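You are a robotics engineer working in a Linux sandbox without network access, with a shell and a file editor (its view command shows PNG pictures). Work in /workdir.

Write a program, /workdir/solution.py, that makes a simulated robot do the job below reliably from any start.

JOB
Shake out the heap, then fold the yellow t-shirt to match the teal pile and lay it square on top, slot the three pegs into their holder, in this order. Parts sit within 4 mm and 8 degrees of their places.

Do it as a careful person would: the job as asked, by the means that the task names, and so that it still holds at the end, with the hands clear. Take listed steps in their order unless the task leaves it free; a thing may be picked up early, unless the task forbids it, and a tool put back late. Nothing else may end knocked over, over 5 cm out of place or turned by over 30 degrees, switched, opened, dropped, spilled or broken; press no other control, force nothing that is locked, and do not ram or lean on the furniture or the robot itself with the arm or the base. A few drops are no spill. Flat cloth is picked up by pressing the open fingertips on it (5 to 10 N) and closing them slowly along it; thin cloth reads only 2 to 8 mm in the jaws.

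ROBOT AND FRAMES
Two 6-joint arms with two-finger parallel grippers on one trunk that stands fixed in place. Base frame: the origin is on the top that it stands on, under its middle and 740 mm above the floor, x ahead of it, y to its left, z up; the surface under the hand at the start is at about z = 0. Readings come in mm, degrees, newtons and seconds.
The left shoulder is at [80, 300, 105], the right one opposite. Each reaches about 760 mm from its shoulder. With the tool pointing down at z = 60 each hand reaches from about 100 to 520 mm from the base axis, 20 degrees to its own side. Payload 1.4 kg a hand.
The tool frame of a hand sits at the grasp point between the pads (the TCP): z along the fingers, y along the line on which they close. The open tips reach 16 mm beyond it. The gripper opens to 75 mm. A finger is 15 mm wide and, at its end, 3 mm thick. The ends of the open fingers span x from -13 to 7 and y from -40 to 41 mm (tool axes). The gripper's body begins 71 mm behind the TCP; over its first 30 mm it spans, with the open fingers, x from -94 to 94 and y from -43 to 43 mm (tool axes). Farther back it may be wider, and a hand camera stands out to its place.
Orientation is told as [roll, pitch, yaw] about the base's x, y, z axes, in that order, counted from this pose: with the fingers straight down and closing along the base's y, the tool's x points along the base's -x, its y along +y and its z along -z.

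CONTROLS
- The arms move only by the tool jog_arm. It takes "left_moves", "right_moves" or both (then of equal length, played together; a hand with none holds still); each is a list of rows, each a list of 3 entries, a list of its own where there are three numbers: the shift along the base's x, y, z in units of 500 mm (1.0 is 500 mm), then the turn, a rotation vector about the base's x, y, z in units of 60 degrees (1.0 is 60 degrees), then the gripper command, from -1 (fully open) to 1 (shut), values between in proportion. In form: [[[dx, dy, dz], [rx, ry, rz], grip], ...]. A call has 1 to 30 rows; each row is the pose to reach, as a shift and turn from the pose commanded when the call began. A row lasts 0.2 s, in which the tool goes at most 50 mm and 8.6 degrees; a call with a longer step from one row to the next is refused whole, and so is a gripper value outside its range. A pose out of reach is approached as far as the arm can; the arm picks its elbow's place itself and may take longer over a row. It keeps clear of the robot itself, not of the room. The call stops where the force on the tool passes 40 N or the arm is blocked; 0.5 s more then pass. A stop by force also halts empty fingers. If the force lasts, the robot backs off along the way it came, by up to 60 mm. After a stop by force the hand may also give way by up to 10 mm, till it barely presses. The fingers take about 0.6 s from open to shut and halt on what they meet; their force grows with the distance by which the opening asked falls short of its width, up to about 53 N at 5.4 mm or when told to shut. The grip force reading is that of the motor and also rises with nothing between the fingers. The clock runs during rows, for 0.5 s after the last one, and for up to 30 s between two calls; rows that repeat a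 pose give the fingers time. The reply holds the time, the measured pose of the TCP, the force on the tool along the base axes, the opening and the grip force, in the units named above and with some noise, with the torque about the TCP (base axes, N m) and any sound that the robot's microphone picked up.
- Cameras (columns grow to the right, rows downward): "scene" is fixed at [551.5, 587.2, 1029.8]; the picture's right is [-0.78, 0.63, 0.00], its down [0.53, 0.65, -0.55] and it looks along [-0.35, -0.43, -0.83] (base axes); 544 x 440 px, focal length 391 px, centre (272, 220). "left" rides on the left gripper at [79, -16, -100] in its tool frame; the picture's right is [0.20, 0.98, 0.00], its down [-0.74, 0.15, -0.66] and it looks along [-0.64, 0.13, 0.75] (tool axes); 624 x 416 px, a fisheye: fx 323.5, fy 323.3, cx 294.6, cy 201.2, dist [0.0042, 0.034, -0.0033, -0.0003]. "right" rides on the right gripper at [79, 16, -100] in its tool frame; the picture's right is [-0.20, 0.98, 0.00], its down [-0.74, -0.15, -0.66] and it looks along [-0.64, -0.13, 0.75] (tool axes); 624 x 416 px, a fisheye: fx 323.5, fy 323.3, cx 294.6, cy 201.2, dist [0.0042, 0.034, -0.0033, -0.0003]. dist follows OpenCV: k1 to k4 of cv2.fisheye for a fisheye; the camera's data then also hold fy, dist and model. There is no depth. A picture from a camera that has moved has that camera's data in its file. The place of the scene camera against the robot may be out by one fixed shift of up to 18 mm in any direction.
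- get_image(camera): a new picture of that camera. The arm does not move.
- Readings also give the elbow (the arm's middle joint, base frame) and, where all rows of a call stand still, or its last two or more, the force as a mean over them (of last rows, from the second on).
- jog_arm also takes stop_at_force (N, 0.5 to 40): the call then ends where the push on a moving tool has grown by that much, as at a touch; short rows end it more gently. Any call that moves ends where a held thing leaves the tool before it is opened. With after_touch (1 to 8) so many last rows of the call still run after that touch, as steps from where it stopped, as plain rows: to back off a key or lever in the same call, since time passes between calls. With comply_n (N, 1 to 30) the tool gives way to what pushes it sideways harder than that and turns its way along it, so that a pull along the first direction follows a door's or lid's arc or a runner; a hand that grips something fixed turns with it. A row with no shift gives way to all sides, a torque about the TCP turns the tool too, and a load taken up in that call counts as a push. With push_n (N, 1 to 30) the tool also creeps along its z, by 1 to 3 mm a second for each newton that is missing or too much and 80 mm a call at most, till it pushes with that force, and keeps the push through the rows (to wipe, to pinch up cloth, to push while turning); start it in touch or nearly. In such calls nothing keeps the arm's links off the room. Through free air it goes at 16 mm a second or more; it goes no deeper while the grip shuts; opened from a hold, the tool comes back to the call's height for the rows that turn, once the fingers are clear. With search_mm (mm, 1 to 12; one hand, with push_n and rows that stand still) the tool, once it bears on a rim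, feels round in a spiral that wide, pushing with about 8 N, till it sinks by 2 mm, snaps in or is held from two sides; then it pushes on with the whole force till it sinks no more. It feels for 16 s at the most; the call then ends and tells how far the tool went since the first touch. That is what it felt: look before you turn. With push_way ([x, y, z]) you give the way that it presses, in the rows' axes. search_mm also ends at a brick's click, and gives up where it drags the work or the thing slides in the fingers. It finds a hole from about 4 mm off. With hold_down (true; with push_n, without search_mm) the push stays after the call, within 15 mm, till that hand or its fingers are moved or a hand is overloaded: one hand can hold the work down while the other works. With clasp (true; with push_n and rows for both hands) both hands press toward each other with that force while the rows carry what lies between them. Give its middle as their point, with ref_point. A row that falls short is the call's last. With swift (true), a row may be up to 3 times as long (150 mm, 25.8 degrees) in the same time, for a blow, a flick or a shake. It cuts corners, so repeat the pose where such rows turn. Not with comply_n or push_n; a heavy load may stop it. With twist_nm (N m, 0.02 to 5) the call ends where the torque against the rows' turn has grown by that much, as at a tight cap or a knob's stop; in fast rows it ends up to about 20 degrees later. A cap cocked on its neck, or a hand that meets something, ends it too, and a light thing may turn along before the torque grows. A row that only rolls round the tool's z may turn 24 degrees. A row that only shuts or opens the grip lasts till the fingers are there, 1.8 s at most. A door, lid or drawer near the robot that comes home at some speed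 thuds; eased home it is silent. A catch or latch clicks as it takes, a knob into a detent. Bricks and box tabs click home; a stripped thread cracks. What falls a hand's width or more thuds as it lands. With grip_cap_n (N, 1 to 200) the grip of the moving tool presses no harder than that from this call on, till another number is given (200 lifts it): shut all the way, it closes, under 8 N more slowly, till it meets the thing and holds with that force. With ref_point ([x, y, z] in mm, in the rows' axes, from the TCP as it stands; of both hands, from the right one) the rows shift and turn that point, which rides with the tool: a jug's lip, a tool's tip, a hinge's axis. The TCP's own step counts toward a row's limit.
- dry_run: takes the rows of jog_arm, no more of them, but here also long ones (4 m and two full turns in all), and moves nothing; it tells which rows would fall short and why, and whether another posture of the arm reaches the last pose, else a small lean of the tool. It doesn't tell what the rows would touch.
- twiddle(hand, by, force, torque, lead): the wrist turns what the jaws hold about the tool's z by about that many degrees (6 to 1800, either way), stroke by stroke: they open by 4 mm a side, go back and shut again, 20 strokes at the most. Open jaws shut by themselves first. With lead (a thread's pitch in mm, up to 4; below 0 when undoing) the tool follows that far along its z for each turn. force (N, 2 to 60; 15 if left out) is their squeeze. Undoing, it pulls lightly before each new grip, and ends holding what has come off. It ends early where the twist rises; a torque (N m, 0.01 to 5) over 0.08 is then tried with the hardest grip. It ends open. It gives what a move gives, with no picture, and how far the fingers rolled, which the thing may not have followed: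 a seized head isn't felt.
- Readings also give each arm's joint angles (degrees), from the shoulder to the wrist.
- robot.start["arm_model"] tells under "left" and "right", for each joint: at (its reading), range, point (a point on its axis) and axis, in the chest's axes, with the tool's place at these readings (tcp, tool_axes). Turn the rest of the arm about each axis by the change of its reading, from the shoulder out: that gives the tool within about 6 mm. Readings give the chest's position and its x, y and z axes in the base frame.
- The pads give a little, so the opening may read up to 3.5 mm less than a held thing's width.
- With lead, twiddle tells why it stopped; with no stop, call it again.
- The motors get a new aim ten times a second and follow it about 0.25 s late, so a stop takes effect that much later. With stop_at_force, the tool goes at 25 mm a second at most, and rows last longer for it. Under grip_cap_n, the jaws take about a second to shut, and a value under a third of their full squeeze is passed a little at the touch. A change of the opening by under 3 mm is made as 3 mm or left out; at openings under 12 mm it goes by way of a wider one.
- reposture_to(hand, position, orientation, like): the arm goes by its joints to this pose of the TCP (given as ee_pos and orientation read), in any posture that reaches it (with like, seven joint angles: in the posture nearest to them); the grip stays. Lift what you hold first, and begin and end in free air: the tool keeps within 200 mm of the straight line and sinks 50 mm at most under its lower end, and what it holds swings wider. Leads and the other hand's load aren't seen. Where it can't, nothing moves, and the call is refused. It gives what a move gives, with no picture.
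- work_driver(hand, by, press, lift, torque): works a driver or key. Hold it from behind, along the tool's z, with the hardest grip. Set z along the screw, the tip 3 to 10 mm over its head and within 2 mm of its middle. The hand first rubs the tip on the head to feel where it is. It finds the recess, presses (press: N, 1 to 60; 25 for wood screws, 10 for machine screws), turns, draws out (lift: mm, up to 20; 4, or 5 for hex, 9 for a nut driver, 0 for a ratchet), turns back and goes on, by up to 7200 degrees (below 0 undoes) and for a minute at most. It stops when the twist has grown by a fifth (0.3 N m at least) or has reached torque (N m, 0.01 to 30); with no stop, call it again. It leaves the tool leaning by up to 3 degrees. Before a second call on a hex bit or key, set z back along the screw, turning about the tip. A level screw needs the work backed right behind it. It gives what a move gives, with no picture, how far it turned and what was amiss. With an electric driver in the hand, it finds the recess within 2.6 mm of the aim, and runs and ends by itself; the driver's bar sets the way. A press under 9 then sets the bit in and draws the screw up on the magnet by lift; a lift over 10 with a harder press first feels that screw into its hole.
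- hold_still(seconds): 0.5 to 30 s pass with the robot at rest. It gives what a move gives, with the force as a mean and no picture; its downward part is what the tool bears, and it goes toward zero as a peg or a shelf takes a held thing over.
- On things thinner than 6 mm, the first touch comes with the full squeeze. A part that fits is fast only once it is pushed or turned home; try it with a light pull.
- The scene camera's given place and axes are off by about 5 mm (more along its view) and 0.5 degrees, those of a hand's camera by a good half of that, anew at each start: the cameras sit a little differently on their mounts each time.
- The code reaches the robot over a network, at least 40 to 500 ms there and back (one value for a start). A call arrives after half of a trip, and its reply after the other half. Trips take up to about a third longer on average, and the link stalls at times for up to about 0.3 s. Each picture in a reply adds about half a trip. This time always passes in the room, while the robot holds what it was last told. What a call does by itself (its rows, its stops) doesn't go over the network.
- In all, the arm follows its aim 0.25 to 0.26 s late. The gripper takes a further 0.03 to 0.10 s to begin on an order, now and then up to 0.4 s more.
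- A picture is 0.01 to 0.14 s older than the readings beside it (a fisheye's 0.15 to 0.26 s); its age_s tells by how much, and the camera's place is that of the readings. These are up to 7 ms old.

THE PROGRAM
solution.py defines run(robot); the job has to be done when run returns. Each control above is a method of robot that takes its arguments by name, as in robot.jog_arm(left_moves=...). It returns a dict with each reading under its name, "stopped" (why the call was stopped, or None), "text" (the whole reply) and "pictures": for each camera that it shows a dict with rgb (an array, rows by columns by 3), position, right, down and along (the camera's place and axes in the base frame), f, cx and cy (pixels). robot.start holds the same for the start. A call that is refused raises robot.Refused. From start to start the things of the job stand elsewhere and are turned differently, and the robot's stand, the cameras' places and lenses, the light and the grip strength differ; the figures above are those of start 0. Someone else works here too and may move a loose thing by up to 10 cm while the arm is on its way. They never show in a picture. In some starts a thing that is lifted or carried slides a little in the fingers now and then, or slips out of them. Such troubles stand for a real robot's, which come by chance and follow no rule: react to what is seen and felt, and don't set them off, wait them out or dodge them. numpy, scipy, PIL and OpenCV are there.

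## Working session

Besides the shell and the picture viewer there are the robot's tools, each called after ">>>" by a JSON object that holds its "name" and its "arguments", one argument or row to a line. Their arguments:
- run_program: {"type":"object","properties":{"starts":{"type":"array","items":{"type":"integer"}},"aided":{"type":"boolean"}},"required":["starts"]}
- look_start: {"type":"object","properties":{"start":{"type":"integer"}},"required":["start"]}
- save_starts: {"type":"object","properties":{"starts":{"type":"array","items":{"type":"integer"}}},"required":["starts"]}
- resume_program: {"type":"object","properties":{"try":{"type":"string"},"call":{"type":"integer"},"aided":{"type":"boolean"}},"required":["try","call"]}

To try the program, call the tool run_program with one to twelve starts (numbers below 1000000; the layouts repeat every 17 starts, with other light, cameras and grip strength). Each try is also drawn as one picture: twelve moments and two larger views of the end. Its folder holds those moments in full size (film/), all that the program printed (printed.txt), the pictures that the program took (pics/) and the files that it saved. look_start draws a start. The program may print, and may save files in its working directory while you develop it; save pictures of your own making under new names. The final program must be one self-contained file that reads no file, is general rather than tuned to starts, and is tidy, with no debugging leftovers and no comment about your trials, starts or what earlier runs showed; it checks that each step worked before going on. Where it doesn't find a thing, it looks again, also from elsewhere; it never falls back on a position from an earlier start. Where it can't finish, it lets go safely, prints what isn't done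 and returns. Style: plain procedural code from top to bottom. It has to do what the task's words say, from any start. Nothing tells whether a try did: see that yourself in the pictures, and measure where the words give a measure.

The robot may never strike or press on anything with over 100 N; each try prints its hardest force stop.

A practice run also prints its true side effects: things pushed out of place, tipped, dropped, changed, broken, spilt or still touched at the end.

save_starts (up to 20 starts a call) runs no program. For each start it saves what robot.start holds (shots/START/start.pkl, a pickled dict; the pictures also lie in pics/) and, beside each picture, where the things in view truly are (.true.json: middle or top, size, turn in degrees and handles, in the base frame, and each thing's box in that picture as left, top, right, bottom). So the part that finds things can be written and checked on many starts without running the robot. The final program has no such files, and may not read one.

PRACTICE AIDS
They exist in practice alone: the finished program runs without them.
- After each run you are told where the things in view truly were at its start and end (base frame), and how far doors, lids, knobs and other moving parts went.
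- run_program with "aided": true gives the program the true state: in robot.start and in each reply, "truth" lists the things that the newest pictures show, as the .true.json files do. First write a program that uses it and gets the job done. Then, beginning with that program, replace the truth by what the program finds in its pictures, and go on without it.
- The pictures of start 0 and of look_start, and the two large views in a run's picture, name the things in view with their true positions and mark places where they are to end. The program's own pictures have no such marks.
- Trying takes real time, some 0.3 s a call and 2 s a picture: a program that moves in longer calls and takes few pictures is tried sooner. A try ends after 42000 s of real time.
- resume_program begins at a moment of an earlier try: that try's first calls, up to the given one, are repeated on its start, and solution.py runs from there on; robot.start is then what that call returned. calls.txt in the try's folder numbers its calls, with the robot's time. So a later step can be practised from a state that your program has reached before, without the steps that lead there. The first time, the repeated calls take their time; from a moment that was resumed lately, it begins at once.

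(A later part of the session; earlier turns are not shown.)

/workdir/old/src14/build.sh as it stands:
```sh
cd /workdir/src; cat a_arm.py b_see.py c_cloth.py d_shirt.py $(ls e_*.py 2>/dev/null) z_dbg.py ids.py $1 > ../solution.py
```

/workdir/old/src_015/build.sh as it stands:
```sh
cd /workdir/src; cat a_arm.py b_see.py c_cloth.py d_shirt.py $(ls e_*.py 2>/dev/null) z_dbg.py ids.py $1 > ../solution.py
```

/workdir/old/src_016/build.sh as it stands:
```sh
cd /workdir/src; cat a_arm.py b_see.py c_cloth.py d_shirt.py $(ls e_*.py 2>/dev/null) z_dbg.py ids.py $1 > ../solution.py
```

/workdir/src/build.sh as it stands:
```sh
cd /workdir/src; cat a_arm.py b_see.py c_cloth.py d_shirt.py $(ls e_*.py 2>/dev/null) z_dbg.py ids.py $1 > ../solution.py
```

```bash
cd /workdir && cat src/c_cloth.py src/z_dbg.py
```

```text
# ---------------------------------------------------------------- holding cloth

HOVER = 55  # how far the hand stands back to look at what it is to pinch


def held(hand):
    return state["opening"][hand] == 0 and reading(hand, "grip_width") > 0.8


def spot(outline, p, inward, depth, camera=None):
    """A place to pinch, `depth` mm in from the point p on the edge of the cloth that covers `outline`.

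    `camera` is the side on which the hand's camera is to be, if it matters.
    """
    return {"outline": outline, "seen": p, "inward": unit(inward), "depth": depth, "camera": camera}


def edge_spot(outline, corner, side, end, back, depth, slant=0, camera=None):
    """On the edge that faces `side`, `back` mm from its corner with the edge that faces `end`;
    the pinch goes in by `slant` degrees askew, toward the diagonal."""
    return spot(outline, corner - end * back, -heading(slant) @ [side, end], depth, camera)


def pinch_axes(spots, slope, before=None):
    """Tool axes for closing across each edge, with the inner fingertip raised by `slope` degrees."""
    options = []
    for turns in product((0, 180), repeat=len(spots)):
        wishes = {}
        for (h, s), extra in zip(spots.items(), turns):
            R = tool(angle(s["inward"]) + 90 + extra, s["inward"] * slope)
            if s["camera"] is None or R[:2, 0] @ s["camera"] > 0:
                wishes[h] = np.array([at(s["p"] - R[:2, 2] * HOVER / 2, HOVER), at(s["p"] - s["inward"] * 4, 8),
                                      at(s["p"] + s["inward"] * s["depth"], 3)]), R
        if len(wishes) == len(spots):
            options.append(plan(wishes, SAME_SLOPE, before=before))
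    axes, cost = min(options, key=lambda o: o[1])
    trace({h: (at(s['p'], 3), axes[h]) for h, s in spots.items()}, None, cost)  #dbg
    return axes


def jaws(s, R):
    """The line from the outer to the inner fingertip for a pinch at this spot."""
    across = R[:, 1] * np.sign(R[:2, 1] @ s["inward"])
    return across * min(75, (s["depth"] + 14) / np.hypot(*across[:2]))


def sag(R):
    """How much lower than they read the fingertips hang as the tool pitches."""
    return 16 * abs(R[2, 0])


def over(spots, axes, height, back=0):
    """Poses with the lower fingertip this high over each spot."""
    poses = {}
    for h, s in spots.items():
        R, line = axes[h], jaws(s, axes[h])
        middle = s["p"] + s["inward"] * s["depth"] - line[:2] / 2 - R[:2, 2] * back
        poses[h] = at(middle, height + abs(line[2]) / 2 + sag(R)), R
    return poses


def correct(hand, s, thick):
    """Find a spot in its hand's picture: first the outline around it, then the very edge."""
    picture, heights = look(hand), (thick / 2 + 0.6 * sag(pose(hand)[1]),)
    shift, agreed = offset(picture, hand, yellow, heights, s["outline"], s["seen"], s["p"] - s["seen"])
    log('  refine', hand, s['seen'].round(), 'guess', (s['p'] - s['seen']).round(), 'shift', shift.round(), 'agreed', round(float(agreed), 2))  #dbg
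    if agreed < 0.65:
        raise Setback("the cloth is not where it was seen")
    places = grid(s["seen"] + shift, (12, 6), 1, s["inward"])
    rows = yellow(top_view(picture, places, heights[0]), 1).mean(1) > 0.4
    if rows.any() and in_view(picture, hand, places[:rows.argmax() + 1], heights[0]).mean() > 0.7:
        s["seen"] = s["seen"] + s["inward"] * (rows.argmax() - 12)
        log('    snap', rows.argmax() - 12)  #dbg
    s["p"], s["camera"] = s["seen"] + shift, pose(hand)[1][:2, 0]
    state["shift"][hand] = 0.4 * state["shift"][hand] + 0.6 * shift


def aim(spots, thick, slope, above):
    """Bring the open hands over the spots and correct these by the hands' cameras; gives the tool axes."""
    axes = pinch_axes(spots, slope)
    for _ in range(3):
        state["opening"].update({h: np.linalg.norm(jaws(s, axes[h])) for h, s in spots.items()})
        fly(over(spots, axes, HOVER, HOVER / 2), above)
        before = {h: s["p"] for h, s in spots.items()}
        for h, s in spots.items():
            correct(h, s, thick)
        moved = max(np.linalg.norm(s["p"] - before[h]) for h, s in spots.items())
        if moved > 5:
            axes = pinch_axes(spots, slope, {h: (at(s["p"], 3), axes[h]) for h, s in spots.items()})
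        if moved < 30:
            break
    return axes


def pinch(spots, thick, slope, above):
    """Set one fingertip inside each edge and sweep the edge against it with the other."""
    axes = aim(spots, thick, slope, above)
    go(over(spots, axes, thick + 16), over(spots, axes, 3), step=24)
    rows = {}
    for h, s in spots.items():
        (p, R), line = pose(h), jaws(s, axes[h])
        closing = line * [1, 1, -np.sign(line[2])] / 2
        rows[h] = [(p + closing * (1 - share), R, state["opening"][h] * share)
                   for share in (1, 1, 1, 1, 0.8, 0.6, 0.4, 0.2, 0, 0)]
    play(rows, push_n=7, push_way=[0, 0, -1])
    if V['pics']: [look(h) for h in spots]  #dbg
    for h, s in spots.items():
        state["grip"][h] = dict(s, pose=pose(h), point=s["seen"] + s["inward"] * s["depth"])


def take(spots, thick=6, slope=6, above=110, least=0.8):
    """Pinch the cloth at these spots, deeper where a hand gets less than `least` mm of it."""
    spots = {h: dict(s, p=s["seen"] + state["shift"][h]) for h, s in spots.items()}
    for attempt in range(3):
        pinch(spots, thick, slope, above)
        spots = {h: dict(s, depth=s["depth"] + 7) for h, s in spots.items()
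                 if reading(h, "grip_width") < (least if attempt < 2 else 0.8)}
        if not spots:
            return
        log('MISS', list(spots))  #dbg
        let_go({h: -s["inward"] * 20 for h, s in spots.items()})
    raise Setback("the fingers do not get hold of the cloth")


def carry(stations, care=ALONG_EDGE, floor=0, **options):
    """Move with cloth in the hands and check that it is still there."""
    route = planned(stations, care, floor)
    for _ in range(2):
        stopped = go(*route, **options)
        if not all(held(h) for h in route[0]):
            raise Setback("the cloth slipped from the fingers")
        if not stopped:
            return
        away = [sum(np.linalg.norm(p - pose(h)[0]) for h, (p, _) in station.items()) for station in route]
        route = route[np.argmin(away):]
    raise Setback("the arm was stopped: " + stopped)


def let_go(sweeps, gap=16):
    """Open the hands and brush the pinched edges flat, each along its sweep."""
    if V['pics']: [look(h) for h in sweeps]  #dbg
    raised = {h: (pose(h)[0] + UP * abs(pose(h)[1][2, 1]) * gap / 2, pose(h)[1]) for h in sweeps}
    route = planned([{h: (p + at(sweeps[h] * share, rise), R) for h, (p, R) in raised.items()}
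                     for share, rise in ((1, 4), (1.3, 60))], 1)
    state["opening"].update({h: reading(h, "grip_width") + gap for h in sweeps})
    go(raised, *route, step=28, wait=3)


def put_down():
    """Set down what cloth the hands still hold, in the free space ahead if it is in the air."""
    holding = [h for h in HANDS if held(h)]
    if holding and max(pose(h)[0][2] for h in holding) > 45:
        high = max(pose(h)[0][2] for h in HANDS)
        places = {h: np.array([400, 60 + SIDE[h] * 130]) for h in HANDS}
        go(*planned([{h: (at(places[h], z), tool(0)) for h in HANDS} for z in (max(high, 100), 35)], 0.3))
    if holding:
        let_go({h: np.zeros(2) for h in holding}, 30)


def span():
    return np.linalg.norm(pose("left")[0] - pose("right")[0])


def midpoint():
    return (pose("left")[0] + pose("right")[0])[:2] / 2


def facing():
    """The heading at right angles to the line between the hands."""
    return angle(-left_of(pose("left")[0] - pose("right")[0]))


def tension():
    across = unit(pose("left")[0] - pose("right")[0])
    return (np.array(reading("right", "wrist_force")) - reading("left", "wrist_force")) @ across / 2


def follow(hand, rotation, lean):
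    """Tool axes that keep the fingertips' edge along the pinched cloth, turned by `rotation` since the pinch;
    `lean` is how far the fingertips point toward the cloth."""
    grip = state["grip"][hand]
    inward = at(grip["inward"], 0)
    edge = np.cross(UP, inward)
    edge *= np.sign(edge @ grip["pose"][1][:, 0])
    return axes_from(rotation @ edge, rotation @ inward * np.tan(np.radians(lean)) - UP)


def pair(centre, z, yaw):
    """Both hands as far apart as they pinched, about a centre, and turned with the cloth to face `yaw`."""
    left, right = [state["grip"][h]["pose"][0] for h in HANDS]
    line, half = at(left_of(heading(yaw)), 0), np.linalg.norm(left - right) / 2 + 2
    swing = turn(UP, angle(line) - angle(left - right))
    return {h: (at(centre, z) + SIDE[h] * half * line, follow(h, swing, 0)) for h in HANDS}


def fold(line, out, rise, end, lean, brush, sweep):
    """Turn the held cloth over, like a page, about a line; `out` points from the line toward the hands,
    which roll with the cloth by `sweep` degrees."""
    hinge = at(left_of(out), 0)
    apart = np.sign((pose("left")[0] - pose("right")[0]) @ hinge) * hinge
    stations = [{} for _ in range(10)]
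    for h, grip in state["grip"].items():
        radius = (grip["point"] - line[h]) @ out
        start = pose(h)[0]
        goal = at(grip["point"] + grip["p"] - grip["seen"] - 2 * radius * out, end) + SIDE[h] * apart * 3
        log('  fold', h, 'radius', round(radius), 'start', start.round(), 'goal', goal.round())  #dbg
        for station, t in zip(stations, np.linspace(0.1, 1, 10)):
            station[h] = (start + (goal - start) * (1 - np.cos(np.pi * t)) / 2 + UP * radius * rise * np.sin(np.pi * t),
                          follow(h, turn(hinge, -sweep * t), 6 + (lean - 6) * t))
    carry(stations, step=34)
    let_go({h: -brush * (g["inward"] - 2 * out * (g["inward"] @ out)) for h, g in state["grip"].items()})


import time, pickle, inspect
V = {}
def log(*a):
    with open('log.txt', 'a') as f: print(*a, file=f)
def where():
    names = [f.function for f in inspect.stack(0)[2:]]
    names = names[:names.index('run')] if 'run' in names else names
    names = [n for n in names if n not in ('g', 'play', 'follow', 'look', 'job', '<dictcomp>', '<listcomp>')]
    return '.'.join(names[::-1][:3]) or 'job'
def note(rows):
    r = state['readings']; state['n'] += 1
    extra = [l for l in r['text'].split('\n') if not l.startswith(('time_s', 'left_', 'right_', 'chest', 'stop')) and 'allow a turn' not in l]
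    log('#%d' % state['n'], where(), 't', r['time_s'], 'wall %.0f' % (time.time() - state['t0']), r['stopped'] or '', extra or '')
    for h in rows:
        log('   ', h, pose(h)[0].round(1), 'err', (pose(h)[0] - rows[h][-1][0]).round(), r[h + '_orientation'], 'F', r[h + '_wrist_force'], 'w', r[h + '_grip_width'])
def keep(c, r):
    state['n'] += 1; tag = where(); p = r['pictures'][c]
    state['log'].append((tag, c, dict({k: v for k, v in state['readings'].items() if k not in ('pictures', 'text')}, n=state['n'], truth=r.get('truth')), p))
    cv2.imwrite('v%03d_%s_%s.jpg' % (state['n'], tag, c), np.asarray(p['rgb'])[:, :, ::-1], [1, 90])
    if 'truth' in r and V.get('pegs'):
        log('  TRUTH #%d' % state['n'], *[(t['name'][:5], t['centre'], t['yaw'], t['tilt']) for t in r['truth'] if 'red' in t['name'] or 'holder' in t['name'] or 'laundry' in t['name'] and c == 'scene'])
    if 'truth' in r and c == 'scene':
        state['truth'] = r['truth']
        for t in r['truth']:
            if 'yellow' in t['name']: log('  TRUTH #%d' % state['n'], {k: np.round(v, 2).tolist() for k, v in t.items() if k not in ('name', 'box')})
            elif 'teal' in t['name'] and t['centre'][2] > 30: log('  TRUTH pile', t['centre'], t['yaw'])
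def dump():
    L = [(t, c, r, dict(p, rgb=cv2.imencode('.png', np.asarray(p['rgb']))[1])) for t, c, r, p in state['log']]
    pickle.dump(L, open('log.pkl', 'wb'))
def begin(robot):
    state.update(robot=robot, readings=robot.start, opening={h: 75 for h in HANDS}, grip={}, t0=time.time(), n=0, log=[], truth=robot.start.get('truth'))
    state.update(shift={h: np.zeros(2) for h in HANDS}, shaken=False); state['start pose'] = {h: pose(h) for h in HANDS}
def truth(name): return [t for t in state['truth'] if name in t['name']]
def which(robot):
    k = robot.start['pictures']['scene']['position']
    return min(IDS, key=lambda i: np.linalg.norm(np.subtract(IDS[i], k)))
def trace(st, wishes, cost):
    if not V.get('trace'): return
    q = {h: joints(h, *st[h]) for h in st}
    log('    plan', where(), '%.2f' % cost, *['%s p%s q%s x%s z%s s%.0f ex%.0f' % (h[0], st[h][0].round().astype(int), q[h].round().astype(int), st[h][1][:, 0].round(1), st[h][1][:, 2].round(1), strain(h, q[h][None], balls(OTHER[h], q[OTHER[h]]) if len(q) > 1 else None, 0)[0], np.degrees(np.arccos(np.clip(st[h][1][:, 0] @ wishes[h][1][:, 0], -1, 1))) if wishes else 0) for h in st])
def show(P): return '%s %s' % (P[0].round(1), Rot.from_matrix(P[1]).as_euler('xyz', degrees=True).round(1))
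```

```bash
cd /workdir && cat src/d_shirt.py
```

```text
# ---------------------------------------------------------------- shaking out

def choose_lane(pile):
    """The shirt is laid out straight ahead, or askew by as much as keeps its sleeve off the things on the right."""
    picture = look_down("right", np.array([440, pile[1] + 90, 0]), 300)
    found = [points for colour in (green, red) for points in patches(picture, colour, (490, -300), (60, 250), 2, (10,))
             if len(points) > 120]
    state["skew"] = np.clip((np.concatenate(found + [[[0, -400]]])[:, 1].max() + 275) / 7.4, 0, 13)
    log('  skew', state['skew'], [f[:, 1].max() for f in found if len(f)])  #dbg


def lane(distance):
    """The point of the shirt's middle line that lies this far from the hem."""
    return np.array([V['hemx'], 1.5 * state["skew"]]) + distance * heading(state["skew"])


def reach(hand, p):
    return np.linalg.norm(p + state["shift"][hand] - BASE[hand])


def see_heap(centre):
    """The heap's footprint as the left hand sees it from above, in the scene camera's terms."""
    for height in (340, 400):
        picture = look_down("left", at(centre + state["shift"]["left"], 0), height)
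        points = footprint(picture, yellow, centre, 320, 1.5, (1, 6))
        if len(points) < 2000:
            raise Setback("the shirt is not where it was seen")
        centre = box_of(points)[0] - state["shift"]["left"]
        u, v = project(picture, np.column_stack([points, np.ones(len(points))]))
        if v.min() > 6:
            break
    return points - state["shift"]["left"]


def take_heap(points, corner_first):
    """Pinch the heap at the two points of its outline that lie farthest apart, or else at the corner nearest to
    the robot and the point farthest from that. What is out of reach is dragged nearer first."""
    for _ in range(4):
        if np.linalg.norm(np.subtract(*farthest_pair(points))) < 320:
            points = see_heap(box_of(points)[0])
        ends = farthest_pair(points)
        if corner_first:
            corner = tip_of(points, -AHEAD)
            ends = corner, max(ends, key=lambda p: np.linalg.norm(p - corner))
        ends = dict(zip(HANDS, sorted(ends, key=lambda p: -p[1])))
        spots = {h: spot(points, p, ends[OTHER[h]] - p, 27, -AHEAD) for h, p in ends.items()}
        far = max(HANDS, key=lambda h: reach(h, ends[h]))
        if reach(far, ends[far]) < 585:
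            return take(spots, above=160)
        hand = min(HANDS, key=lambda h: reach(h, ends[far]))
        take({hand: spots[far]}, above=160)
        (p, R), toward = pose(hand), unit(BASE[far] - ends[far])
        goal = p[:2] + toward * (reach(far, ends[far]) - 545)
        carry([{hand: (at(q, z), R)} for q, z in ((p, 22), (goal, 22), (goal, 12))])
        let_go({hand: -spots[far]["inward"] * 22})
        points = see_shirt()
    raise Setback("the shirt is out of reach")


def shake_and_lay():
    """Hang the shirt between the hands, pull it taut, shake it and draw it flat onto the table."""
    def hands(x, z):
        return {h: (np.array([x, 8 * state["skew"] + SIDE[h] * half, z]), tool(0)) for h in HANDS}

    care = (0.2, 1, 0.2)
    half = max(span() / 2, 125)
    carry([shifted(HANDS, UP * 130), hands(380, 430)], care)
    excess = 0
    while half < 240:
        before, step = span() / 2, min(35 if half < 180 else 25, 249 - half)
        half = before + step
        carry([hands(380, 430)], care)
        excess += max(0, half - span() / 2)
        half = span() / 2
        log('span', span(), 'tension', tension(), 'excess', excess)  #dbg
        if half - before < step * 0.6 or tension() > 7:
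            break
    half -= min(excess, 25) + 3
    jerk = np.array([60, 0, -40])
    play({h: [(p + jerk * k, R, 0) for k in (0, 1, 0, 1, 0)]
          for h, (p, R) in planned([hands(380, 430)], care)[-1].items()}, swift=True)
    carry([hands(222, 360)], care, rest=1)
    carry([hands(x, z) for x, z in ((247, 330), (318, 251), (434, 134), (520, 45), (548, 16))], care)
    let_go({h: np.array([6.0, SIDE[h] * 22]) for h in HANDS}, 24)


def hem_corner(points, hem, along, side):
    near = nearby(points, hem + side * 150 + along * 10, 50)
    return corner_of(np.vstack([near, hem + side * 130 + along * 30]), side, -along)


def find_hem(points, expected):
    """Middle of the hem, direction toward the collar, and how well the outline of the lower body fits there;
    a direction near the expected one counts for more."""
    s, t = np.mgrid[-28:124:4, -188:192:4]
    depth = np.minimum(s, 160 - abs(t))
    weight = np.where(depth > 8, 0.2 + (depth < 36), 0) - 1.0 * (depth < -8)
    weight *= 1 + 3 * np.exp(-np.hypot(s, 160 - abs(t)) / 40)
    centre, found = points.mean(0), []
    for along in map(heading, range(0, 360, 4)):
        fits = cv2.matchTemplate(np.float32(raster(points, centre, 340, 4, along)), np.float32(weight), cv2.TM_CCORR)
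        row, column = np.unravel_index(fits.argmax(), fits.shape)
        hem = centre + along * (4 * row + 28 - 340) + left_of(along) * (4 * column + 188 - 340)
        found.append((fits.max() / weight[weight > 0].sum() + 0.05 * (along @ expected > 0.94), hem, along))
    fit, hem, along = max(found, key=lambda f: f[0])
    left, right = [hem_corner(points, hem, along, side * left_of(along)) for side in (1, -1)]
    log('  hem', ((left + right) / 2).round(), angle(along).round(), angle(-left_of(left - right)).round(1), 'fit', round(float(fit), 2), 'width', np.linalg.norm(left - right).round(), 'length', ((points - hem) @ along).max().round())  #dbg
    return (left + right) / 2, -left_of(unit(left - right)), fit


def middle_line(points, hem, along):
    """Hem and direction of a shirt that lies at full length, by its two sides, and whether it lies flat."""
    s, t = (points - hem) @ along, (points - hem) @ left_of(along)
    levels = np.arange(30, 200, 20)
    sides = np.array([np.percentile(np.append(t[abs(s - level) < 6], 0), [0.5, 99.5]) for level in levels])
    slope, aside = np.polyfit(levels, sides.mean(1), 1)
    hem, along = hem + left_of(along) * aside, unit(along + left_of(along) * slope)
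    s, t = (points - hem) @ along, (points - hem) @ left_of(along)
    filled = 4 * ((abs(t) < 120) & (s > 200) & (s < 380)).sum() / (240 * 180)
    width = np.percentile(np.ptp(sides, axis=1), 30)
    log('  line', hem.round(), angle(along).round(1), 'width', width.round(), 'length', s.max().round(), 'filled', filled.round(2))  #dbg
    return hem, along, s.max() > 412 and filled > 0.97 and width > 292


def front_is_up(points, hem, along, flat):
    """The front collar shows at the top of a flat shirt whose front is up, or on the flap that has fallen over
    the back of one that does not lie at full length."""
    centre = hem + along * (((points - hem) @ along).max() - 85) + state["shift"]["left"]
    picture = look_down("left", at(centre, 0), 260)
    score = neckline(picture, "left", centre, (50 if flat else 65, 50), along if flat else -along, 8)[0]
    log('  neckline', round(float(score), 2), 'flat', flat)  #dbg
    return (score > 1.1) == flat


def take_hem(points, hem, along, yaw, camera, slants=(0, 0)):
    """Pinch the hem at its corners, with the pair of hands facing `yaw`."""
    side = left_of(along) * np.sign(along @ heading(yaw))
    take({h: edge_spot(points, hem_corner(points, hem, along, SIDE[h] * side), -along, SIDE[h] * side,
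                       23 - slant / 2, 25, slant, camera) for h, slant in zip(HANDS, slants)})


def hoist(goal, yaw):
    """Stations that lift the shirt from the table to hang over a goal."""
    return [pair(midpoint() + (goal - midpoint()) * share, z, facing() + (yaw - facing()) * turned)
            for share, turned, z in ((0.03, 0, 120), (0.2, 0.2, 260), (0.5, 0.6, 390), (1, 1, 425))]


def lay_in_lane(points, hem, along, yaw):
    """Hang the shirt by its hem and draw it flat onto the table, hem toward the robot."""
    skew = state["skew"]
    take_hem(points, hem, along, yaw, None if abs(yaw) < 45 else -AHEAD)
    carry(hoist(lane(435), skew), rest=2)
    path = ((435, 370), (352, 300), (228, 195), (112, 90), (46, 32), (21, 10))
    carry([pair(lane(s), z, skew) for s, z in path], step=40)
    let_go({h: -26 * heading(skew - SIDE[h] * 11) for h in HANDS})


def lay_crosswise(points, hem, along, yaw):
    """Lay the shirt with its hem along the middle, where either hand reaches either corner."""
    take_hem(points, hem, along, yaw, heading(yaw + 90), (0, 20))
    path = ((380, 130, 410, 35), (360, 220, 340, 60), (325, 200, 230, 80), (310, 110, 90, 90), (310, 45, 12, 90))
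    carry(hoist(np.array([380, 60]), 10) + [pair((x, y), z, turned) for x, y, z, turned in path])
    let_go({h: np.array([-5 * SIDE[h], -26]) for h in HANDS})


def shake_out():
    """Shake the shirt and lay it by its hem until it lies flat in the lane with its back up."""
    expected, front_up, shakes, lays = np.zeros(2), None, 0, 0
    for _ in range(V['tries']):
        points = see_shirt()
        hem, along, fit = find_hem(points, expected)
        corners = [hem + side * 135 * left_of(along) for side in (1, -1)]
        yaws = [yaw for yaw, taken in ((angle(along), corners), (angle(-along), corners[::-1]))
                if abs(yaw) < 112 and all(150 < reach(h, p) < 590 for h, p in zip(HANDS, taken))]
        try:
            if fit < 0.95 or not yaws or not state["shaken"]:
                take_heap(points, shakes % 2 == 1)
                shakes, expected, front_up = shakes + 1, AHEAD, None
                shake_and_lay()
                state["shaken"] = True
                continue
            hem, along, flat = middle_line(points, hem, along)
            if flat or front_up is None:
                front_up = front_is_up(points, hem, along, flat)
            in_lane = np.linalg.norm(hem - lane(0)) < 70 and along @ heading(state["skew"]) > 0.975
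            if in_lane and not front_up and (flat or lays >= 2):
                return points, hem, along
            right_way = [yaw for yaw in yaws if (along @ heading(yaw) < 0) == front_up]
            if right_way:
                lay_in_lane(points, hem, along, right_way[0])
                expected, front_up, lays = heading(state["skew"]), False, lays + 1
            else:
                lay_crosswise(points, hem, along, yaws[0])
                expected, front_up = left_of(AHEAD), True
        except Setback as setback:
            print("Trying again, as", setback)
            log('SETBACK', setback)  #dbg
            put_down()
    raise Setback("the shirt does not come to lie flat")


# ---------------------------------------------------------------- folding

def fold_side(points, hem, along, hand, widths):
    """Fold the side and sleeve that lie toward this hand onto the shirt's back, `widths` from its middle
    at the chest and at the hem."""
    out, s = SIDE[hand] * left_of(along), (points - hem) @ along
    sleeve = spot(points, tip_of(points[(s > 275) & (s < 375)], out), -out, V['sdepth'], -AHEAD)
    corner = edge_spot(points, hem_corner(points, hem, along, out), out, -along, V['sback'], V['hdepth'], V['sslant'], -AHEAD)
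    take({hand: sleeve, OTHER[hand]: corner})
    fold({hand: hem + out * (widths[0] + V['in_top']), OTHER[hand]: hem + out * (widths[1] + V['in_hem'])},
         out, V['rise'], 12, V['trail'], V['brush'], 180)


def edges(points, hem, along, hand):
    """How far the side toward this hand lies from the shirt's middle, at the chest and at the hem."""
    s, t = (points - hem) @ along, SIDE[hand] * (points - hem) @ left_of(along)
    found = np.array([np.percentile(np.append(t[abs(s - level) < 35], 0), 99.5) for level in (325, 45)])
    log('  edges', hand, found.round())  #dbg
    return found


def fold_sides(points, hem, along, width):
    """Fold the shirt to a strip of this width; the second fold makes up for part of the first one's error."""
    widths = np.full(2, width / 2)
    for hand in V['order']:
        fold_side(points, hem, along, hand, widths)
        points = see_shirt(14)
        error = edges(points, hem, along, hand) - width / 2
        if abs(error).max() > V['serr']:
            raise Setback("a side of the shirt did not fold over as it should")
        widths = width / 2 - 0.6 * np.clip(error, -20, 20)
    edges(points, hem, along, V['order'][0])  #dbg
    return points


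def fold_in_half(points, along, length):
    """Lay the hem over the shoulders, so that the shirt becomes this long."""
    s, t = points @ along, points @ left_of(along)
    middles = [np.mean(np.percentile(t[abs(s - s.min() - level) < 30], [1, 99])) for level in (60, 330)]
    along = unit(along + left_of(along) * (middles[1] - middles[0]) / 270)
    out = -along if V['flip'] else along
    end = points[points @ out > (points @ out).max() - 90]
    take({h: edge_spot(points, corner_of(end, SIDE[h] * left_of(along), out), SIDE[h] * left_of(along), out,
                       V['cback'], V['cdepth'], V['cslant'], V['ccam'] * AHEAD) for h in HANDS}, thick=12, slope=V['cslope'], least=V['cleast'])
    line = tip_of(points, along) - along * (length - V['loss'])
    fold({h: line for h in HANDS}, out, V['crise'], V['cend'], V['clean'], V['cdepth'], V['csweep'])
    points = see_shirt(30)
    box = box_of(points, along)
    log('  packet', box[0].round(), angle(box[1]).round(1), box[2].round(), box[3].round(), 'fill', (4 * len(points) / box[2] / box[3]).round(2))  #dbg
    return points, box


# ---------------------------------------------------------------- the pile

PILE_TOP = 50
PILE_HEIGHTS = (12, PILE_TOP)
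ROUNDING = 13  # by how much the pile's round edges make its footprint smaller than it is
LONGEST, SHORTEST = 782, 166  # how far from their axes the arms reach with the shirt hanging from them


def see_pile():
    """Footprint and box of the teal pile in the scene camera."""
    for radius in (200, 300):
        park((300, -400), radius)
        points = footprint(look("scene"), teal, (300, -400), 330, 2, PILE_HEIGHTS)
        if len(points) > 6000:
            centre, axis, length, width = box_of(points)
            log('  pile', centre.round(), angle(axis).round(1), length.round(), width.round())  #dbg
            return points, (centre, axis, length + ROUNDING, width + ROUNDING)
    raise Setback("the teal pile is not in sight")


def within_reach(places):
    """The nearest places for both hands, as far apart as before, that the arms can take."""
    x, y = (places["right"] - at(BASE["right"], 0))[:2]
    shift = np.array([max(0, np.sqrt(max(0, SHORTEST ** 2 - y ** 2)) - x), 0, 0])
    x, y, z = places["left"] + shift - at(BASE["left"], 105)
    longest = 20 + np.sqrt((LONGEST - 20) ** 2 - z ** 2)
    shift[1] = max(0, -y - np.sqrt(longest ** 2 - x ** 2))
    return {h: p + shift for h, p in places.items()}


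def shifts_at_pile(outline, ends):
    """How far each hand finds the pile from where the scene camera shows it, when it is over its end place."""
    shifts = {}
    for hand in HANDS:
        guess, out = state["shift"][hand], unit(ends[hand] - BASE[hand])
        for _ in range(2):
            place = ends[hand] + guess
            place = at(place - out * max(0, np.linalg.norm(place - BASE[hand]) - LONGEST + 50), PILE_TOP + 45)
            wish = tool(angle(out) + 100, out * 55) if hand == "left" else tool(V['pyaw'])
            fly({hand: (place, plan({hand: (place, wish)})[0][hand])}, 150, 0)
            floor = 0.6 * sag(pose(hand)[1])
            shift, agreed = offset(look(hand), hand, teal, np.add(PILE_HEIGHTS, floor), outline, ends[hand], guess)
            log('  pile shift', hand, 'guess', guess.round(), 'shift', shift.round(), 'agreed', round(float(agreed), 2))  #dbg
            moved, guess = np.linalg.norm(shift - guess), shift
            if moved < 35:
                break
        if agreed < 0.7:
            raise Setback("the teal pile is not where it was seen")
        shifts[hand] = shift
        out_of_the_way(hand)
    return shifts


def out_of_the_way(hand):
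    fly({hand: (np.array([330, SIDE[hand] * 150, 150]), tool(0))}, 150)


def stack(points, packet):
    """Lift the folded shirt by its fold and draw it onto the pile, which turns its collar to the top."""
    middle, along, length, _ = packet
    body = along if V['flip'] else -along
    left, s = left_of(along), (points - middle) @ body
    spots = {}
    for h in HANDS:
        kind, back, depth, slant, camera = V['p' + h]
        sides = (SIDE[h] * left, -body)
        spots[h] = edge_spot(points, corner_of(points[s < -length / 2 + 80], *sides), *sides[::1 if kind == 'side' else -1], back, depth, slant, heading(camera))
    outline, (centre, axis, _, _) = see_pile()

    def on_pile(p):
        return centre + axis * (V['pout'] - (p - middle) @ body) + left_of(axis) * ((p - middle) @ left)

    shifts = shifts_at_pile(outline, {h: on_pile(s["seen"] + s["inward"] * s["depth"]) for h, s in spots.items()})
    take(spots, thick=26, slope=V['pslope'], least=V['pleast'])
    starts = {h: pose(h)[0][:2] for h in HANDS}
    ends = {h: on_pile(state["grip"][h]["point"]) + shifts[h] for h in HANDS}
    stretch = np.linalg.norm(ends["left"] - ends["right"]) - span()
    log('  stretch', round(stretch))  #dbg
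    ends = {h: p + SIDE[h] * left_of(axis) * (np.clip(stretch, *V['ptaut']) - stretch) / 2 for h, p in ends.items()}
    hang = length / 2 - np.mean([(state["grip"][h]["point"] - middle) @ body for h in HANDS])
    top, drag = PILE_TOP + hang + V['pclear'], V['pdrag']
    log('  stack', {h: (starts[h].round(), ends[h].round()) for h in HANDS}, 'span', span().round(), np.linalg.norm(ends['left'] - ends['right']).round(), 'hang', round(hang))  #dbg

    def station(share, shift, z, roll, lean=75):
        """A share of the way to the pile, with the shirt rolled over by so many degrees."""
        places = within_reach({h: at(starts[h] + (ends[h] - starts[h]) * share + shift,
                                     z + V['psag'] * (h == "left") * share) for h in HANDS})
        roll = roll if V['flip'] else -min(roll, 180 - roll)
        return {h: (places[h], follow(h, turn(UP, share * (angle(axis) - angle(along))) @ turn(at(left, 0), roll * V['proll'][h == "right"]),
                                      lean if h == "left" else V['plean'])) for h in HANDS}

    lift = V['plift']
    carry([station(0, body * 5, 50, 15, 20), station(0, body * lift * .6, hang * 0.6, 55, 30), station(0, body * lift, hang + 10, 85, 40),
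           station(0.1, body * lift * .6, top, 90, 50), station(0.7, -axis * 60, top, 90), station(1, -axis * (hang + drag), top, 90)], step=V['pcarry'], rest=3)
    for c in ('scene', *HANDS): look(c)  #dbg
    lay = [station(1, -axis * back * (hang + drag), PILE_TOP + z * hang, roll) for back, z, roll in V['ppath']]
    carry(lay + [station(1, 0, PILE_TOP + V['pend'], 180)], floor=PILE_TOP - 25, step=V['pstep'])
    for c in ('scene', *HANDS): look(c)  #dbg
    inward = state["grip"]["right"]["inward"]
    inward = inward - 2 * along * (inward @ along) * V['flip']
    let_go({"left": -unit(pose("left")[1][:2, 2]) * (V['pbrush'] + 8)}, V['pgap'])
    if np.linalg.norm(pose("right")[0][:2] - ends["right"]) > 6:
        carry([{"right": (at(ends["right"], PILE_TOP + V['pend']), pose("right")[1])}], step=15)
    let_go({"right": -inward * V['pbrush']}, V['pgap'])
    out_of_the_way("left")
    return outline, centre, axis
```

```bash
cd /workdir && cat src/e_pegs.py; cat dev/sh2.py | head -80; cat dev/st.sh dev/pg.sh
```

```text
# ---------------------------------------------------------------- pegs and holder

SLOTS = (30.0, 0.0, -30.0)  # places of the slots across the holder
SLOT_FLOOR, RAIL_TOP = 8, 16
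GRIP_HEIGHT = 7.5  # of the fingertips over a held peg's underside, so that they stay above the rails
TABLE_END = 575  # beyond this x the cameras see the room


def greenness(view):
    r, g, b = view[..., 0], view[..., 1], view[..., 2]
    return (g - r - np.maximum(0, b - g + 8)) / (g + 30)


def redness(view):
    r, g, b = view[..., 0], view[..., 1], view[..., 2]
    return (r - g - 2.5 * np.maximum(0, g - b)) / (r + 30) - 0.12


def green(view, step):
    return (greenness(view) > 0.03) & (view[..., 2] - view[..., 0] < 0.8 * (view[..., 1] - view[..., 0]))


def red(view, step):
    return (redness(view) > 0.08) & (view[..., 0] > 70)


def holder_shape(hit):
    """How far inside the holder's green parts each line of sight passes; `hit` gives its x and y at a height."""
    levels = [hit(z) for z in (SLOT_FLOOR, RAIL_TOP)]
    outline = np.max([np.minimum(47 - abs(x), 50 - abs(y)) for x, y in levels], 0)
    slots = [np.min([np.minimum(41 - abs(x), 7.8 - abs(y - slot)) for x, y in levels], 0) for slot in SLOTS]
    return np.minimum(outline, -np.max(slots, 0))


def peg_shape(hit, layers=((0.5, 10), (3, 28), (8.5, 38), (14, 28), (16.5, 10))):
    """Likewise for a peg; each layer has a height and tells how far the tapered end reaches there."""
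    levels = [(hit(z), length) for z, length in layers]
    return np.max([np.minimum(np.minimum(38 + x, length - x), 6 - abs(y)) for (x, y), length in levels], 0)


def slotted_peg_shape(hit):
    return peg_shape(hit, ((6.5, 36), (8.5, 38), (14, 28), (16.5, 10)))


def fit(picture, colour, shape, guess, half, doubt):
    """Pose of a thing, near a guess, at which its shape covers the pixels of its colour best, and the misfit.

    `doubt` tells how far the guess may be off: shifts and turns along the thing's own axes.
    """
    p, R = guess
    local = grid((0, 0), half, 1)
    points = p + np.dstack([local, np.full(local.shape[:2], 10)]) @ R.T
    view = sample(picture, points)
    strength = colour(view)
    dim = view.max(-1) < 0.42 * np.percentile(view.max(-1), 70)
    glare = (view.min(-1) > 215) | ((view.min(-1) > 150) & (redness(view) > -0.1))
    hidden = (dim & (strength < 0.1)) | glare | (red(view, 1) & (colour is greenness))
    clear = ~morph(hidden, cv2.MORPH_DILATE, 3)
    target = np.clip(0.4 + 5 * strength, 0, 1)
    eye, doubt = np.array(picture["position"], float), np.array(doubt, float)

    def moved(change):
        return p + R @ (change * doubt)[:3], R @ cv2.Rodrigues(np.radians((change * doubt)[3:]))[0]

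    def misfit(change, blur, used):
        q, S = moved(change)
        origin, sight = (eye - q) @ S, (points[used] - eye) @ S
        inside = shape(lambda z: (origin[:2] + sight[:, :2] * (z - origin[2]) / sight[:, 2:]).T)
        wrong = 0.5 + 0.5 * np.tanh(inside / blur) - target[used]
        return np.concatenate([np.tanh(1.5 * wrong) * blur / 1.5, change * 2.5])

    change = np.zeros(6)
    for blur, skip in ((5, 3), (2, 2), (0.8, 1)):
        used = clear & (np.indices(clear.shape) % skip == 0).all(0)
        found = least_squares(misfit, change, args=(blur, used), max_nfev=12)
        change = found.x
    state['fit'] = view, target, clear, np.arctanh(misfit(change, 0.8, np.ones(clear.shape, bool))[:-6].reshape(clear.shape) * 1.5 / .8) / 1.5 + target  #dbg
    return moved(change), (abs(found.fun) > 0.38).sum() / max(1, target[used].sum())


def combined(a, b):
    """Pose b, given in the frame of pose a."""
    return a[0] + a[1] @ b[0], a[1] @ b[1]


def inverse(a):
    return -a[1].T @ a[0], a[1].T


def level(p, yaw):
    return at(p, SLOT_FLOOR), turn(UP, yaw)


def holder_in(picture, guess=None):
    """The holder's pose in a hand's picture, or None."""
    guesses = [guess] if guess else []
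    for points in patches(picture, green, np.array(picture["position"]) + [80, 0, 0], 300, 2, (12,)):
        centre, axis, length, width = box_of(points)
        if 60 < min(length, width) and max(length, width) < 135:
            guesses += [(at(centre, 0), turn(UP, angle(axis) + extra)) for extra in (0, 90, -90)]
    for guess in guesses:
        if guess[1][0, 0] > -0.1:
            holder, misfit = fit(picture, greenness, holder_shape, guess, 64, (10, 10, 10, 3, 3, 6))
            log('  holder', show(holder), 'misfit', round(misfit, 3))  #dbg
            if misfit < 0.18:
                return holder
    return None


def pegs_in(picture, centre, half):
    """Rough poses of the pegs in a picture, by their near ends, since glare may bleach the far ones."""
    found = []
    for points in patches(picture, red, centre, half, 1, (20,)):
        middle, axis, length, width = box_of(points)
        if width > length:
            axis, length, width = left_of(axis) * np.sign(-axis[1]), width, length
        log('  red', middle.round(), round(angle(axis)), round(length), round(width))  #dbg
        if 25 < length < 110 and width < 36 and middle[0] - axis[0] * length / 2 < TABLE_END - 15:
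            found.append(level(middle + axis * (40 - length / 2), angle(axis)))
    return found


def seat(holder, slot):
    return combined(holder, (np.array([0, slot, SLOT_FLOOR]), np.eye(3)))


def peg_in_slot(picture, holder, slot):
    """The pose of the peg that covers a slot, if one does, and whether it lies flat in it."""
    place = seat(holder, slot)
    top = place[0] + np.dstack([grid((-15, 0), (18, 5), 1), np.full((37, 11), 14)]) @ place[1].T
    if red(sample(picture, top), 1).mean() < 0.4:
        return None, False
    peg, misfit = fit(picture, redness, slotted_peg_shape, place, (50, 14), (5, 5, 0.3, 0.2, 0.3, 5))
    off = combined(inverse(place), peg)
    aside = abs(off[0][1]) + 38 * abs(off[1][1, 0])
    log('  seated', slot, show(off), 'aside', aside.round(1), 'misfit', round(misfit, 3))  #dbg
    return peg, misfit < 0.25 and abs(off[0][0]) < 6 and aside < V['aside']


def upright(places, yaw):
    """Tool axes with which the right hand reaches these places, its jaws level and closing across `yaw`."""
    return plan({"right": (np.array(places), tool(yaw))}, SAME_SLOPE)[0]["right"]


def find_holder():
    """Roughly where the scene camera shows the holder."""
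    for radius in (200, 320):
        park((450, -380), radius)
        for points in patches(look("scene"), green, (400, -200), (200, 560), 2, (12,)):
            if all(75 < size < 160 for size in box_of(points)[2:]):
                return box_of(points)[0]
    raise Setback("the peg holder is not in sight")


def survey_pegs():
    """The holder, its empty slots and the pegs that are not yet in it, seen from aside and above."""
    for shift in ((-15, -130), (-75, -190), (-40, 130), (-15, -290)):
        place = at(state["holder"] + shift, 105)
        fly({"right": (place, upright([place], 0))}, 105, 0)
        picture = look("right")
        holder = holder_in(picture)
        if not holder:
            state["holder"] = find_holder()
            continue
        state["holder"] = holder[0][:2]
        slots = {slot: peg_in_slot(picture, holder, slot) for slot in SLOTS}
        covering = [peg for peg, _ in slots.values() if peg]
        loose = [peg for peg in pegs_in(picture, place, 280)
                 if all(abs(combined(inverse(other), peg)[0][:2] / (60, 14)).max() > 1 for other in covering)]
        loose += [peg for peg, seated in slots.values() if peg and not seated]
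        if loose or len(covering) == len(SLOTS):
            return holder, [slot for slot, (peg, _) in slots.items() if not peg], loose
    raise Setback("the holder or a peg is not in sight")


def touch_down():
    """Lower the right hand till it bears on something; gives its height."""
    for _ in range(4):
        z = pose("right")[0][2]
        go(shifted(["right"], 0), rest=6, push_n=V['tpush'], push_way=[0, 0, -1])
        if z - pose("right")[0][2] < 4:
            break
    return pose("right")[0][2]


def holds_peg():
    return state["opening"]["right"] == 0 and reading("right", "grip_width") > 8


def pick_peg(peg, holder, heights):
    """Take a peg by its middle, at the first of these heights over the ground that works; gives its pose in the hand."""
    hand = "right"
    for _ in range(4):
        R = upright([at(peg[0], 8), at(peg[0], 50), at(holder[0], 50)], angle(peg[1][:, 0]))
        fly({hand: (at(peg[0], 55) + 8 * peg[1][:, 0], R)}, 70, 32)
        picture, before = look(hand), peg
        guesses = [peg] + sorted(pegs_in(picture, peg[0], 130), key=lambda other: np.linalg.norm(other[0] - peg[0]))[:1]
        peg, misfit = min((fit(picture, redness, peg_shape, guess, (55, 16), (8, 5, 1, 0.3, 0.5, 8)) for guess in guesses),
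                          key=lambda found: found[1])
        log('  peg', show(peg), 'misfit', round(misfit, 3), 'was', show(before))  #dbg
        if misfit > 0.6:
            raise Setback("the peg is not where it was seen")
        if np.linalg.norm((peg[0] - before[0])[:2]) < 20:
            break
    R = turn(UP, angle(peg[1][:, 0]) - angle(before[1][:, 0])) @ R
    go({hand: (at(peg[0], 36), R)}, rest=1)
    go({hand: (at(peg[0], 14 + sag(R)), R)}, step=24)
    ground = touch_down()
    for height in heights:
        goal = at(peg[0], ground + height), R
        for _ in range(3):
            go({hand: goal}, opening=32)
            if np.linalg.norm((pose(hand)[0] - goal[0]) * (0.5, 0.5, 1)) < 1.3:
                break
        go(shifted([hand], 0), opening=0, rest=3)
        p, axes = pose(hand)
        log('  ground', round(ground, 1), 'delta', round(p[2] - ground, 1))  #dbg
        if holds_peg():
            return combined(inverse((p, axes)), (at(p, ground), axes_from(np.cross(axes[:, 1], UP), -axes[:, 2])))
        go(shifted([hand], 0), opening=32, rest=2)
    raise Setback("the fingers missed the peg")


def see_held_peg(grasp, holder, slot, height=None):
    """The newest estimates of the peg's pose in the hand and of the holder's pose, from the hand's camera.

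    `height` tells how far the peg is over the floor of the slot, if that is known.
    """
    picture = look("right")
    if not holds_peg():
        raise Setback("the peg slipped from the fingers")
    holder = holder_in(picture, holder)
    if not holder:
        raise Setback("the holder is not where it was seen")
    p, R = combined(pose("right"), grasp)
    if height:
        eye = np.array(picture["position"], float)
        p = eye + (p - eye) * (seat(holder, slot)[0][2] + height - eye[2]) / (p[2] - eye[2])
    peg, misfit = fit(picture, redness, peg_shape, (p, R), (55, 14), (6, 3, 0.2, 0.1, 0.3, 0.2))
    grasp = combined(inverse(pose("right")), peg)
    log('  held', height, *map(np.round, peg_offset(grasp, holder, slot), (1, 1)), 'misfit', round(misfit, 3), 'grasp', grasp[0].round(1))  #dbg
    return grasp, holder


def peg_offset(grasp, holder, slot):
    """The held peg's shift and turn from its seat."""
    p, R = combined(inverse(seat(holder, slot)), combined(pose("right"), grasp))
    return p, angle(R[:, 0])


def insert_peg(grasp, holder, slot):
    """Set the peg on the rail beside its slot, where the camera shows its offset without parallax. Then set it
    over the slot and rub it sideways under a light push, again and again till it drops in."""
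    hand, lengthwise, sideways = "right", holder[1][:, 0], holder[1][:, 1]

    def over_slot(aside, z):
        """The tapered end leads in by itself, so the peg is set a little toward it."""
        (p, R), (off, twist) = pose(hand), peg_offset(grasp, holder, slot)
        return {hand: (at(p + lengthwise * (V['bias'] - off[0]) + sideways * (aside - off[1]), z), turn(UP, -twist) @ R)}

    p, R = pose(hand)
    clear = max(p[2], SLOT_FLOOR + GRIP_HEIGHT + sag(R)) + 27
    go({hand: (at(p, clear), R)}, step=20)
    for _ in range(4):
        go(over_slot(7, clear), step=30)
        grasp, holder = see_held_peg(grasp, holder, slot)
        lengthwise, sideways = holder[1][:, 0], holder[1][:, 1]
        if np.linalg.norm(over_slot(7, clear)[hand][0] - pose(hand)[0]) < 6:
            break
    go(over_slot(7, pose(hand)[0][2] - np.clip(peg_offset(grasp, holder, slot)[0][2] - 10, 8, 20)), step=12)
    rim = touch_down()
    for attempt in range(8):
        grasp, holder = see_held_peg(grasp, holder, slot, RAIL_TOP - SLOT_FLOOR)
        go(shifted([hand], UP * 8), over_slot(6, rim + 8), over_slot(0, rim + 6), over_slot(0, rim + 1), step=5)
        touch_down()
        log('  PECK sank', round(rim - pose(hand)[0][2], 1), 'at', peg_offset(grasp, holder, slot)[0].round(1))  #dbg
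        if rim - pose(hand)[0][2] < 4 and V['rub']:
            grasp, holder = see_held_peg(grasp, holder, slot, RAIL_TOP - SLOT_FLOOR)
            rub = -sideways * np.sign(peg_offset(grasp, holder, slot)[0][1]) * V['rub']
            go(shifted([hand], rub), shifted([hand], 0), step=3, wait=2, push_n=V['ipush'], push_way=[0, 0, -1])
            log('  RUB sank', round(rim - pose(hand)[0][2], 1), 'at', peg_offset(grasp, holder, slot)[0].round(1))  #dbg
        if rim - pose(hand)[0][2] > 4:
            go(shifted([hand], -lengthwise * (peg_offset(grasp, holder, slot)[0][0] + 2)), rest=1)
            look(hand)  #dbg
            return release_peg()
    raise Setback("the peg does not go into its slot")


def release_peg():
    go(shifted(["right"], 0), opening=26, rest=2)
    go(shifted(["right"], -pose("right")[1][:, 2] * 45), step=20)


def set_down(place):
    """Lay the held peg down; one that is held on its side is rolled upright."""
    hand = "right"
    p, R = pose(hand)
    rolled = turn(np.cross(R[:, 1], UP), -62 if reading(hand, "grip_width") > 14.5 else 0) @ R
    go({hand: (at(p, 60), R)}, {hand: (at(place, 60), R)}, {hand: (at(place, 60), rolled)}, step=30)
    go({hand: (at(place, 22), rolled)}, step=20)
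    touch_down()
    release_peg()


def slot_pegs():
    """Put the loose pegs into the empty slots until all three are seen to sit in them.

    A peg that lies on the holder or on its side is first laid down properly beside the holder.
    """
    state["holder"] = find_holder()
    for _ in range(V['prounds']):
        holder, empty, loose = survey_pegs()
        if not loose:
            return
        peg, *others = sorted(loose, key=lambda other: np.linalg.norm(other[0] - holder[0]))
        on_holder = abs(combined(inverse(holder), peg)[0][:2]).max() < 52
        free = next(p for p in (holder[0] + holder[1] @ [-25, y, 0] for y in range(100, 500, 50))
                    if all(np.linalg.norm(other[0] - p) > 48 for other in others))
        try:
            grasp = pick_peg(peg, holder, (1.5,) if on_holder else (GRIP_HEIGHT, 1.5))
            if np.linalg.norm(grasp[0]) < 4.5 or reading("right", "grip_width") > 14.5 or not empty:
                set_down(free)
            else:
                insert_peg(grasp, holder, max(empty, key=lambda s: np.linalg.norm(seat(holder, s)[0] - peg[0])))
        except Setback as setback:
            print("Trying again, as", setback)
            log('SETBACK', setback)  #dbg
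            if holds_peg():
                set_down(free)
            else:
                release_peg()
    raise Setback("not all pegs are in the holder")
# sh2.py out pattern-of-tags runs...   top views (scene + survey) per run, one row per run
import sys,pickle,cv2,numpy as np,re,os
ns={}; exec(open('/workdir/src/a_arm.py').read()+open('/workdir/src/b_see.py').read(),ns)
def load(d):
    return [(t,c,r,dict(p,rgb=cv2.imdecode(p['rgb'],1))) for t,c,r,p in pickle.load(open(d+'/log.pkl','rb'))]
def tv(p,c=(350,20),half=(250,280),step=2.2,z=5):
    v=ns['top_view'](p,ns['grid'](np.array(c,float),half,step),z)[::-1,::-1]
    return np.ascontiguousarray(np.clip(v,0,255).astype(np.uint8)[:,:,::-1])
def label(im,s): cv2.putText(im,s,(2,11),0,.38,(0,0,0),3); cv2.putText(im,s,(2,11),0,.38,(255,255,255),1); return im
def tile(rows):
    w=max(sum(i.shape[1] for i in r) for r in rows if r)
    out=[]
    for r in rows:
        if not r: continue
        h=max(i.shape[0] for i in r); x=np.hstack([np.pad(i,((0,h-i.shape[0]),(0,0),(0,0))) for i in r]); out.append(np.pad(x,((0,0),(0,w-x.shape[1]),(0,0))))
    return np.vstack(out)
if __name__=='__main__':
    out,pat=sys.argv[1:3]; step=float(os.environ.get('STEP',2.2)); a,b=map(int,os.environ.get('SL','0,99').split(',')); per=int(os.environ.get('PER',1))
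    c=eval(os.environ.get('C','350,20')); half=eval(os.environ.get('H','250,280')); z=float(os.environ.get('Z',5))
    rows=[]
    for d in sys.argv[3:]:
        rows.append([label(tv(p,c,half,step,z),'%s #%d %s'%(d.split('start')[-1],r['n'],t[:14])) for t,cm,r,p in [e for e in load(d) if re.search(pat,e[0]+'_'+e[1])][a:b]])
    rows=[sum(rows[i:i+per],[]) for i in range(0,len(rows),per)]
    cv2.imwrite(out,tile(rows),[1,88])
# st.sh run stage : log lines of a stage
awk -v pat="$2" '/^#/{on=($2 ~ pat)} on||prev{print} {prev=0}' $1/log.txt | grep -v "plan " | sed -e 's/np.float64//g; s/wall [0-9]*//' | cut -c1-${3:-170}
sh dev/st.sh $1 slot_pegs 250 | sed 's/  */ /g; s/\.0,/,/g; s/\.0\]/]/g; s/slot_pegs\.//' | grep -vE "red \[|fly \[|TRUTH (pile|#[0-9]* \{)" | sed -E "s/.*TRUTH (#[0-9]*) /T /; s/\('laund.*//; s/'(peg h|red p)', //g" | awk '/^#/{printf "%s %s %s",$1,$2,$4; getline; print $0; next}{print}' | sed -n "$2p" | cut -c1-170
```

```bash
cd /workdir && sh src/build.sh job17.py && python -c "import ast;ast.parse(open('solution.py').read())" && wc -l solution.py
```

```text
1464 solution.py
```

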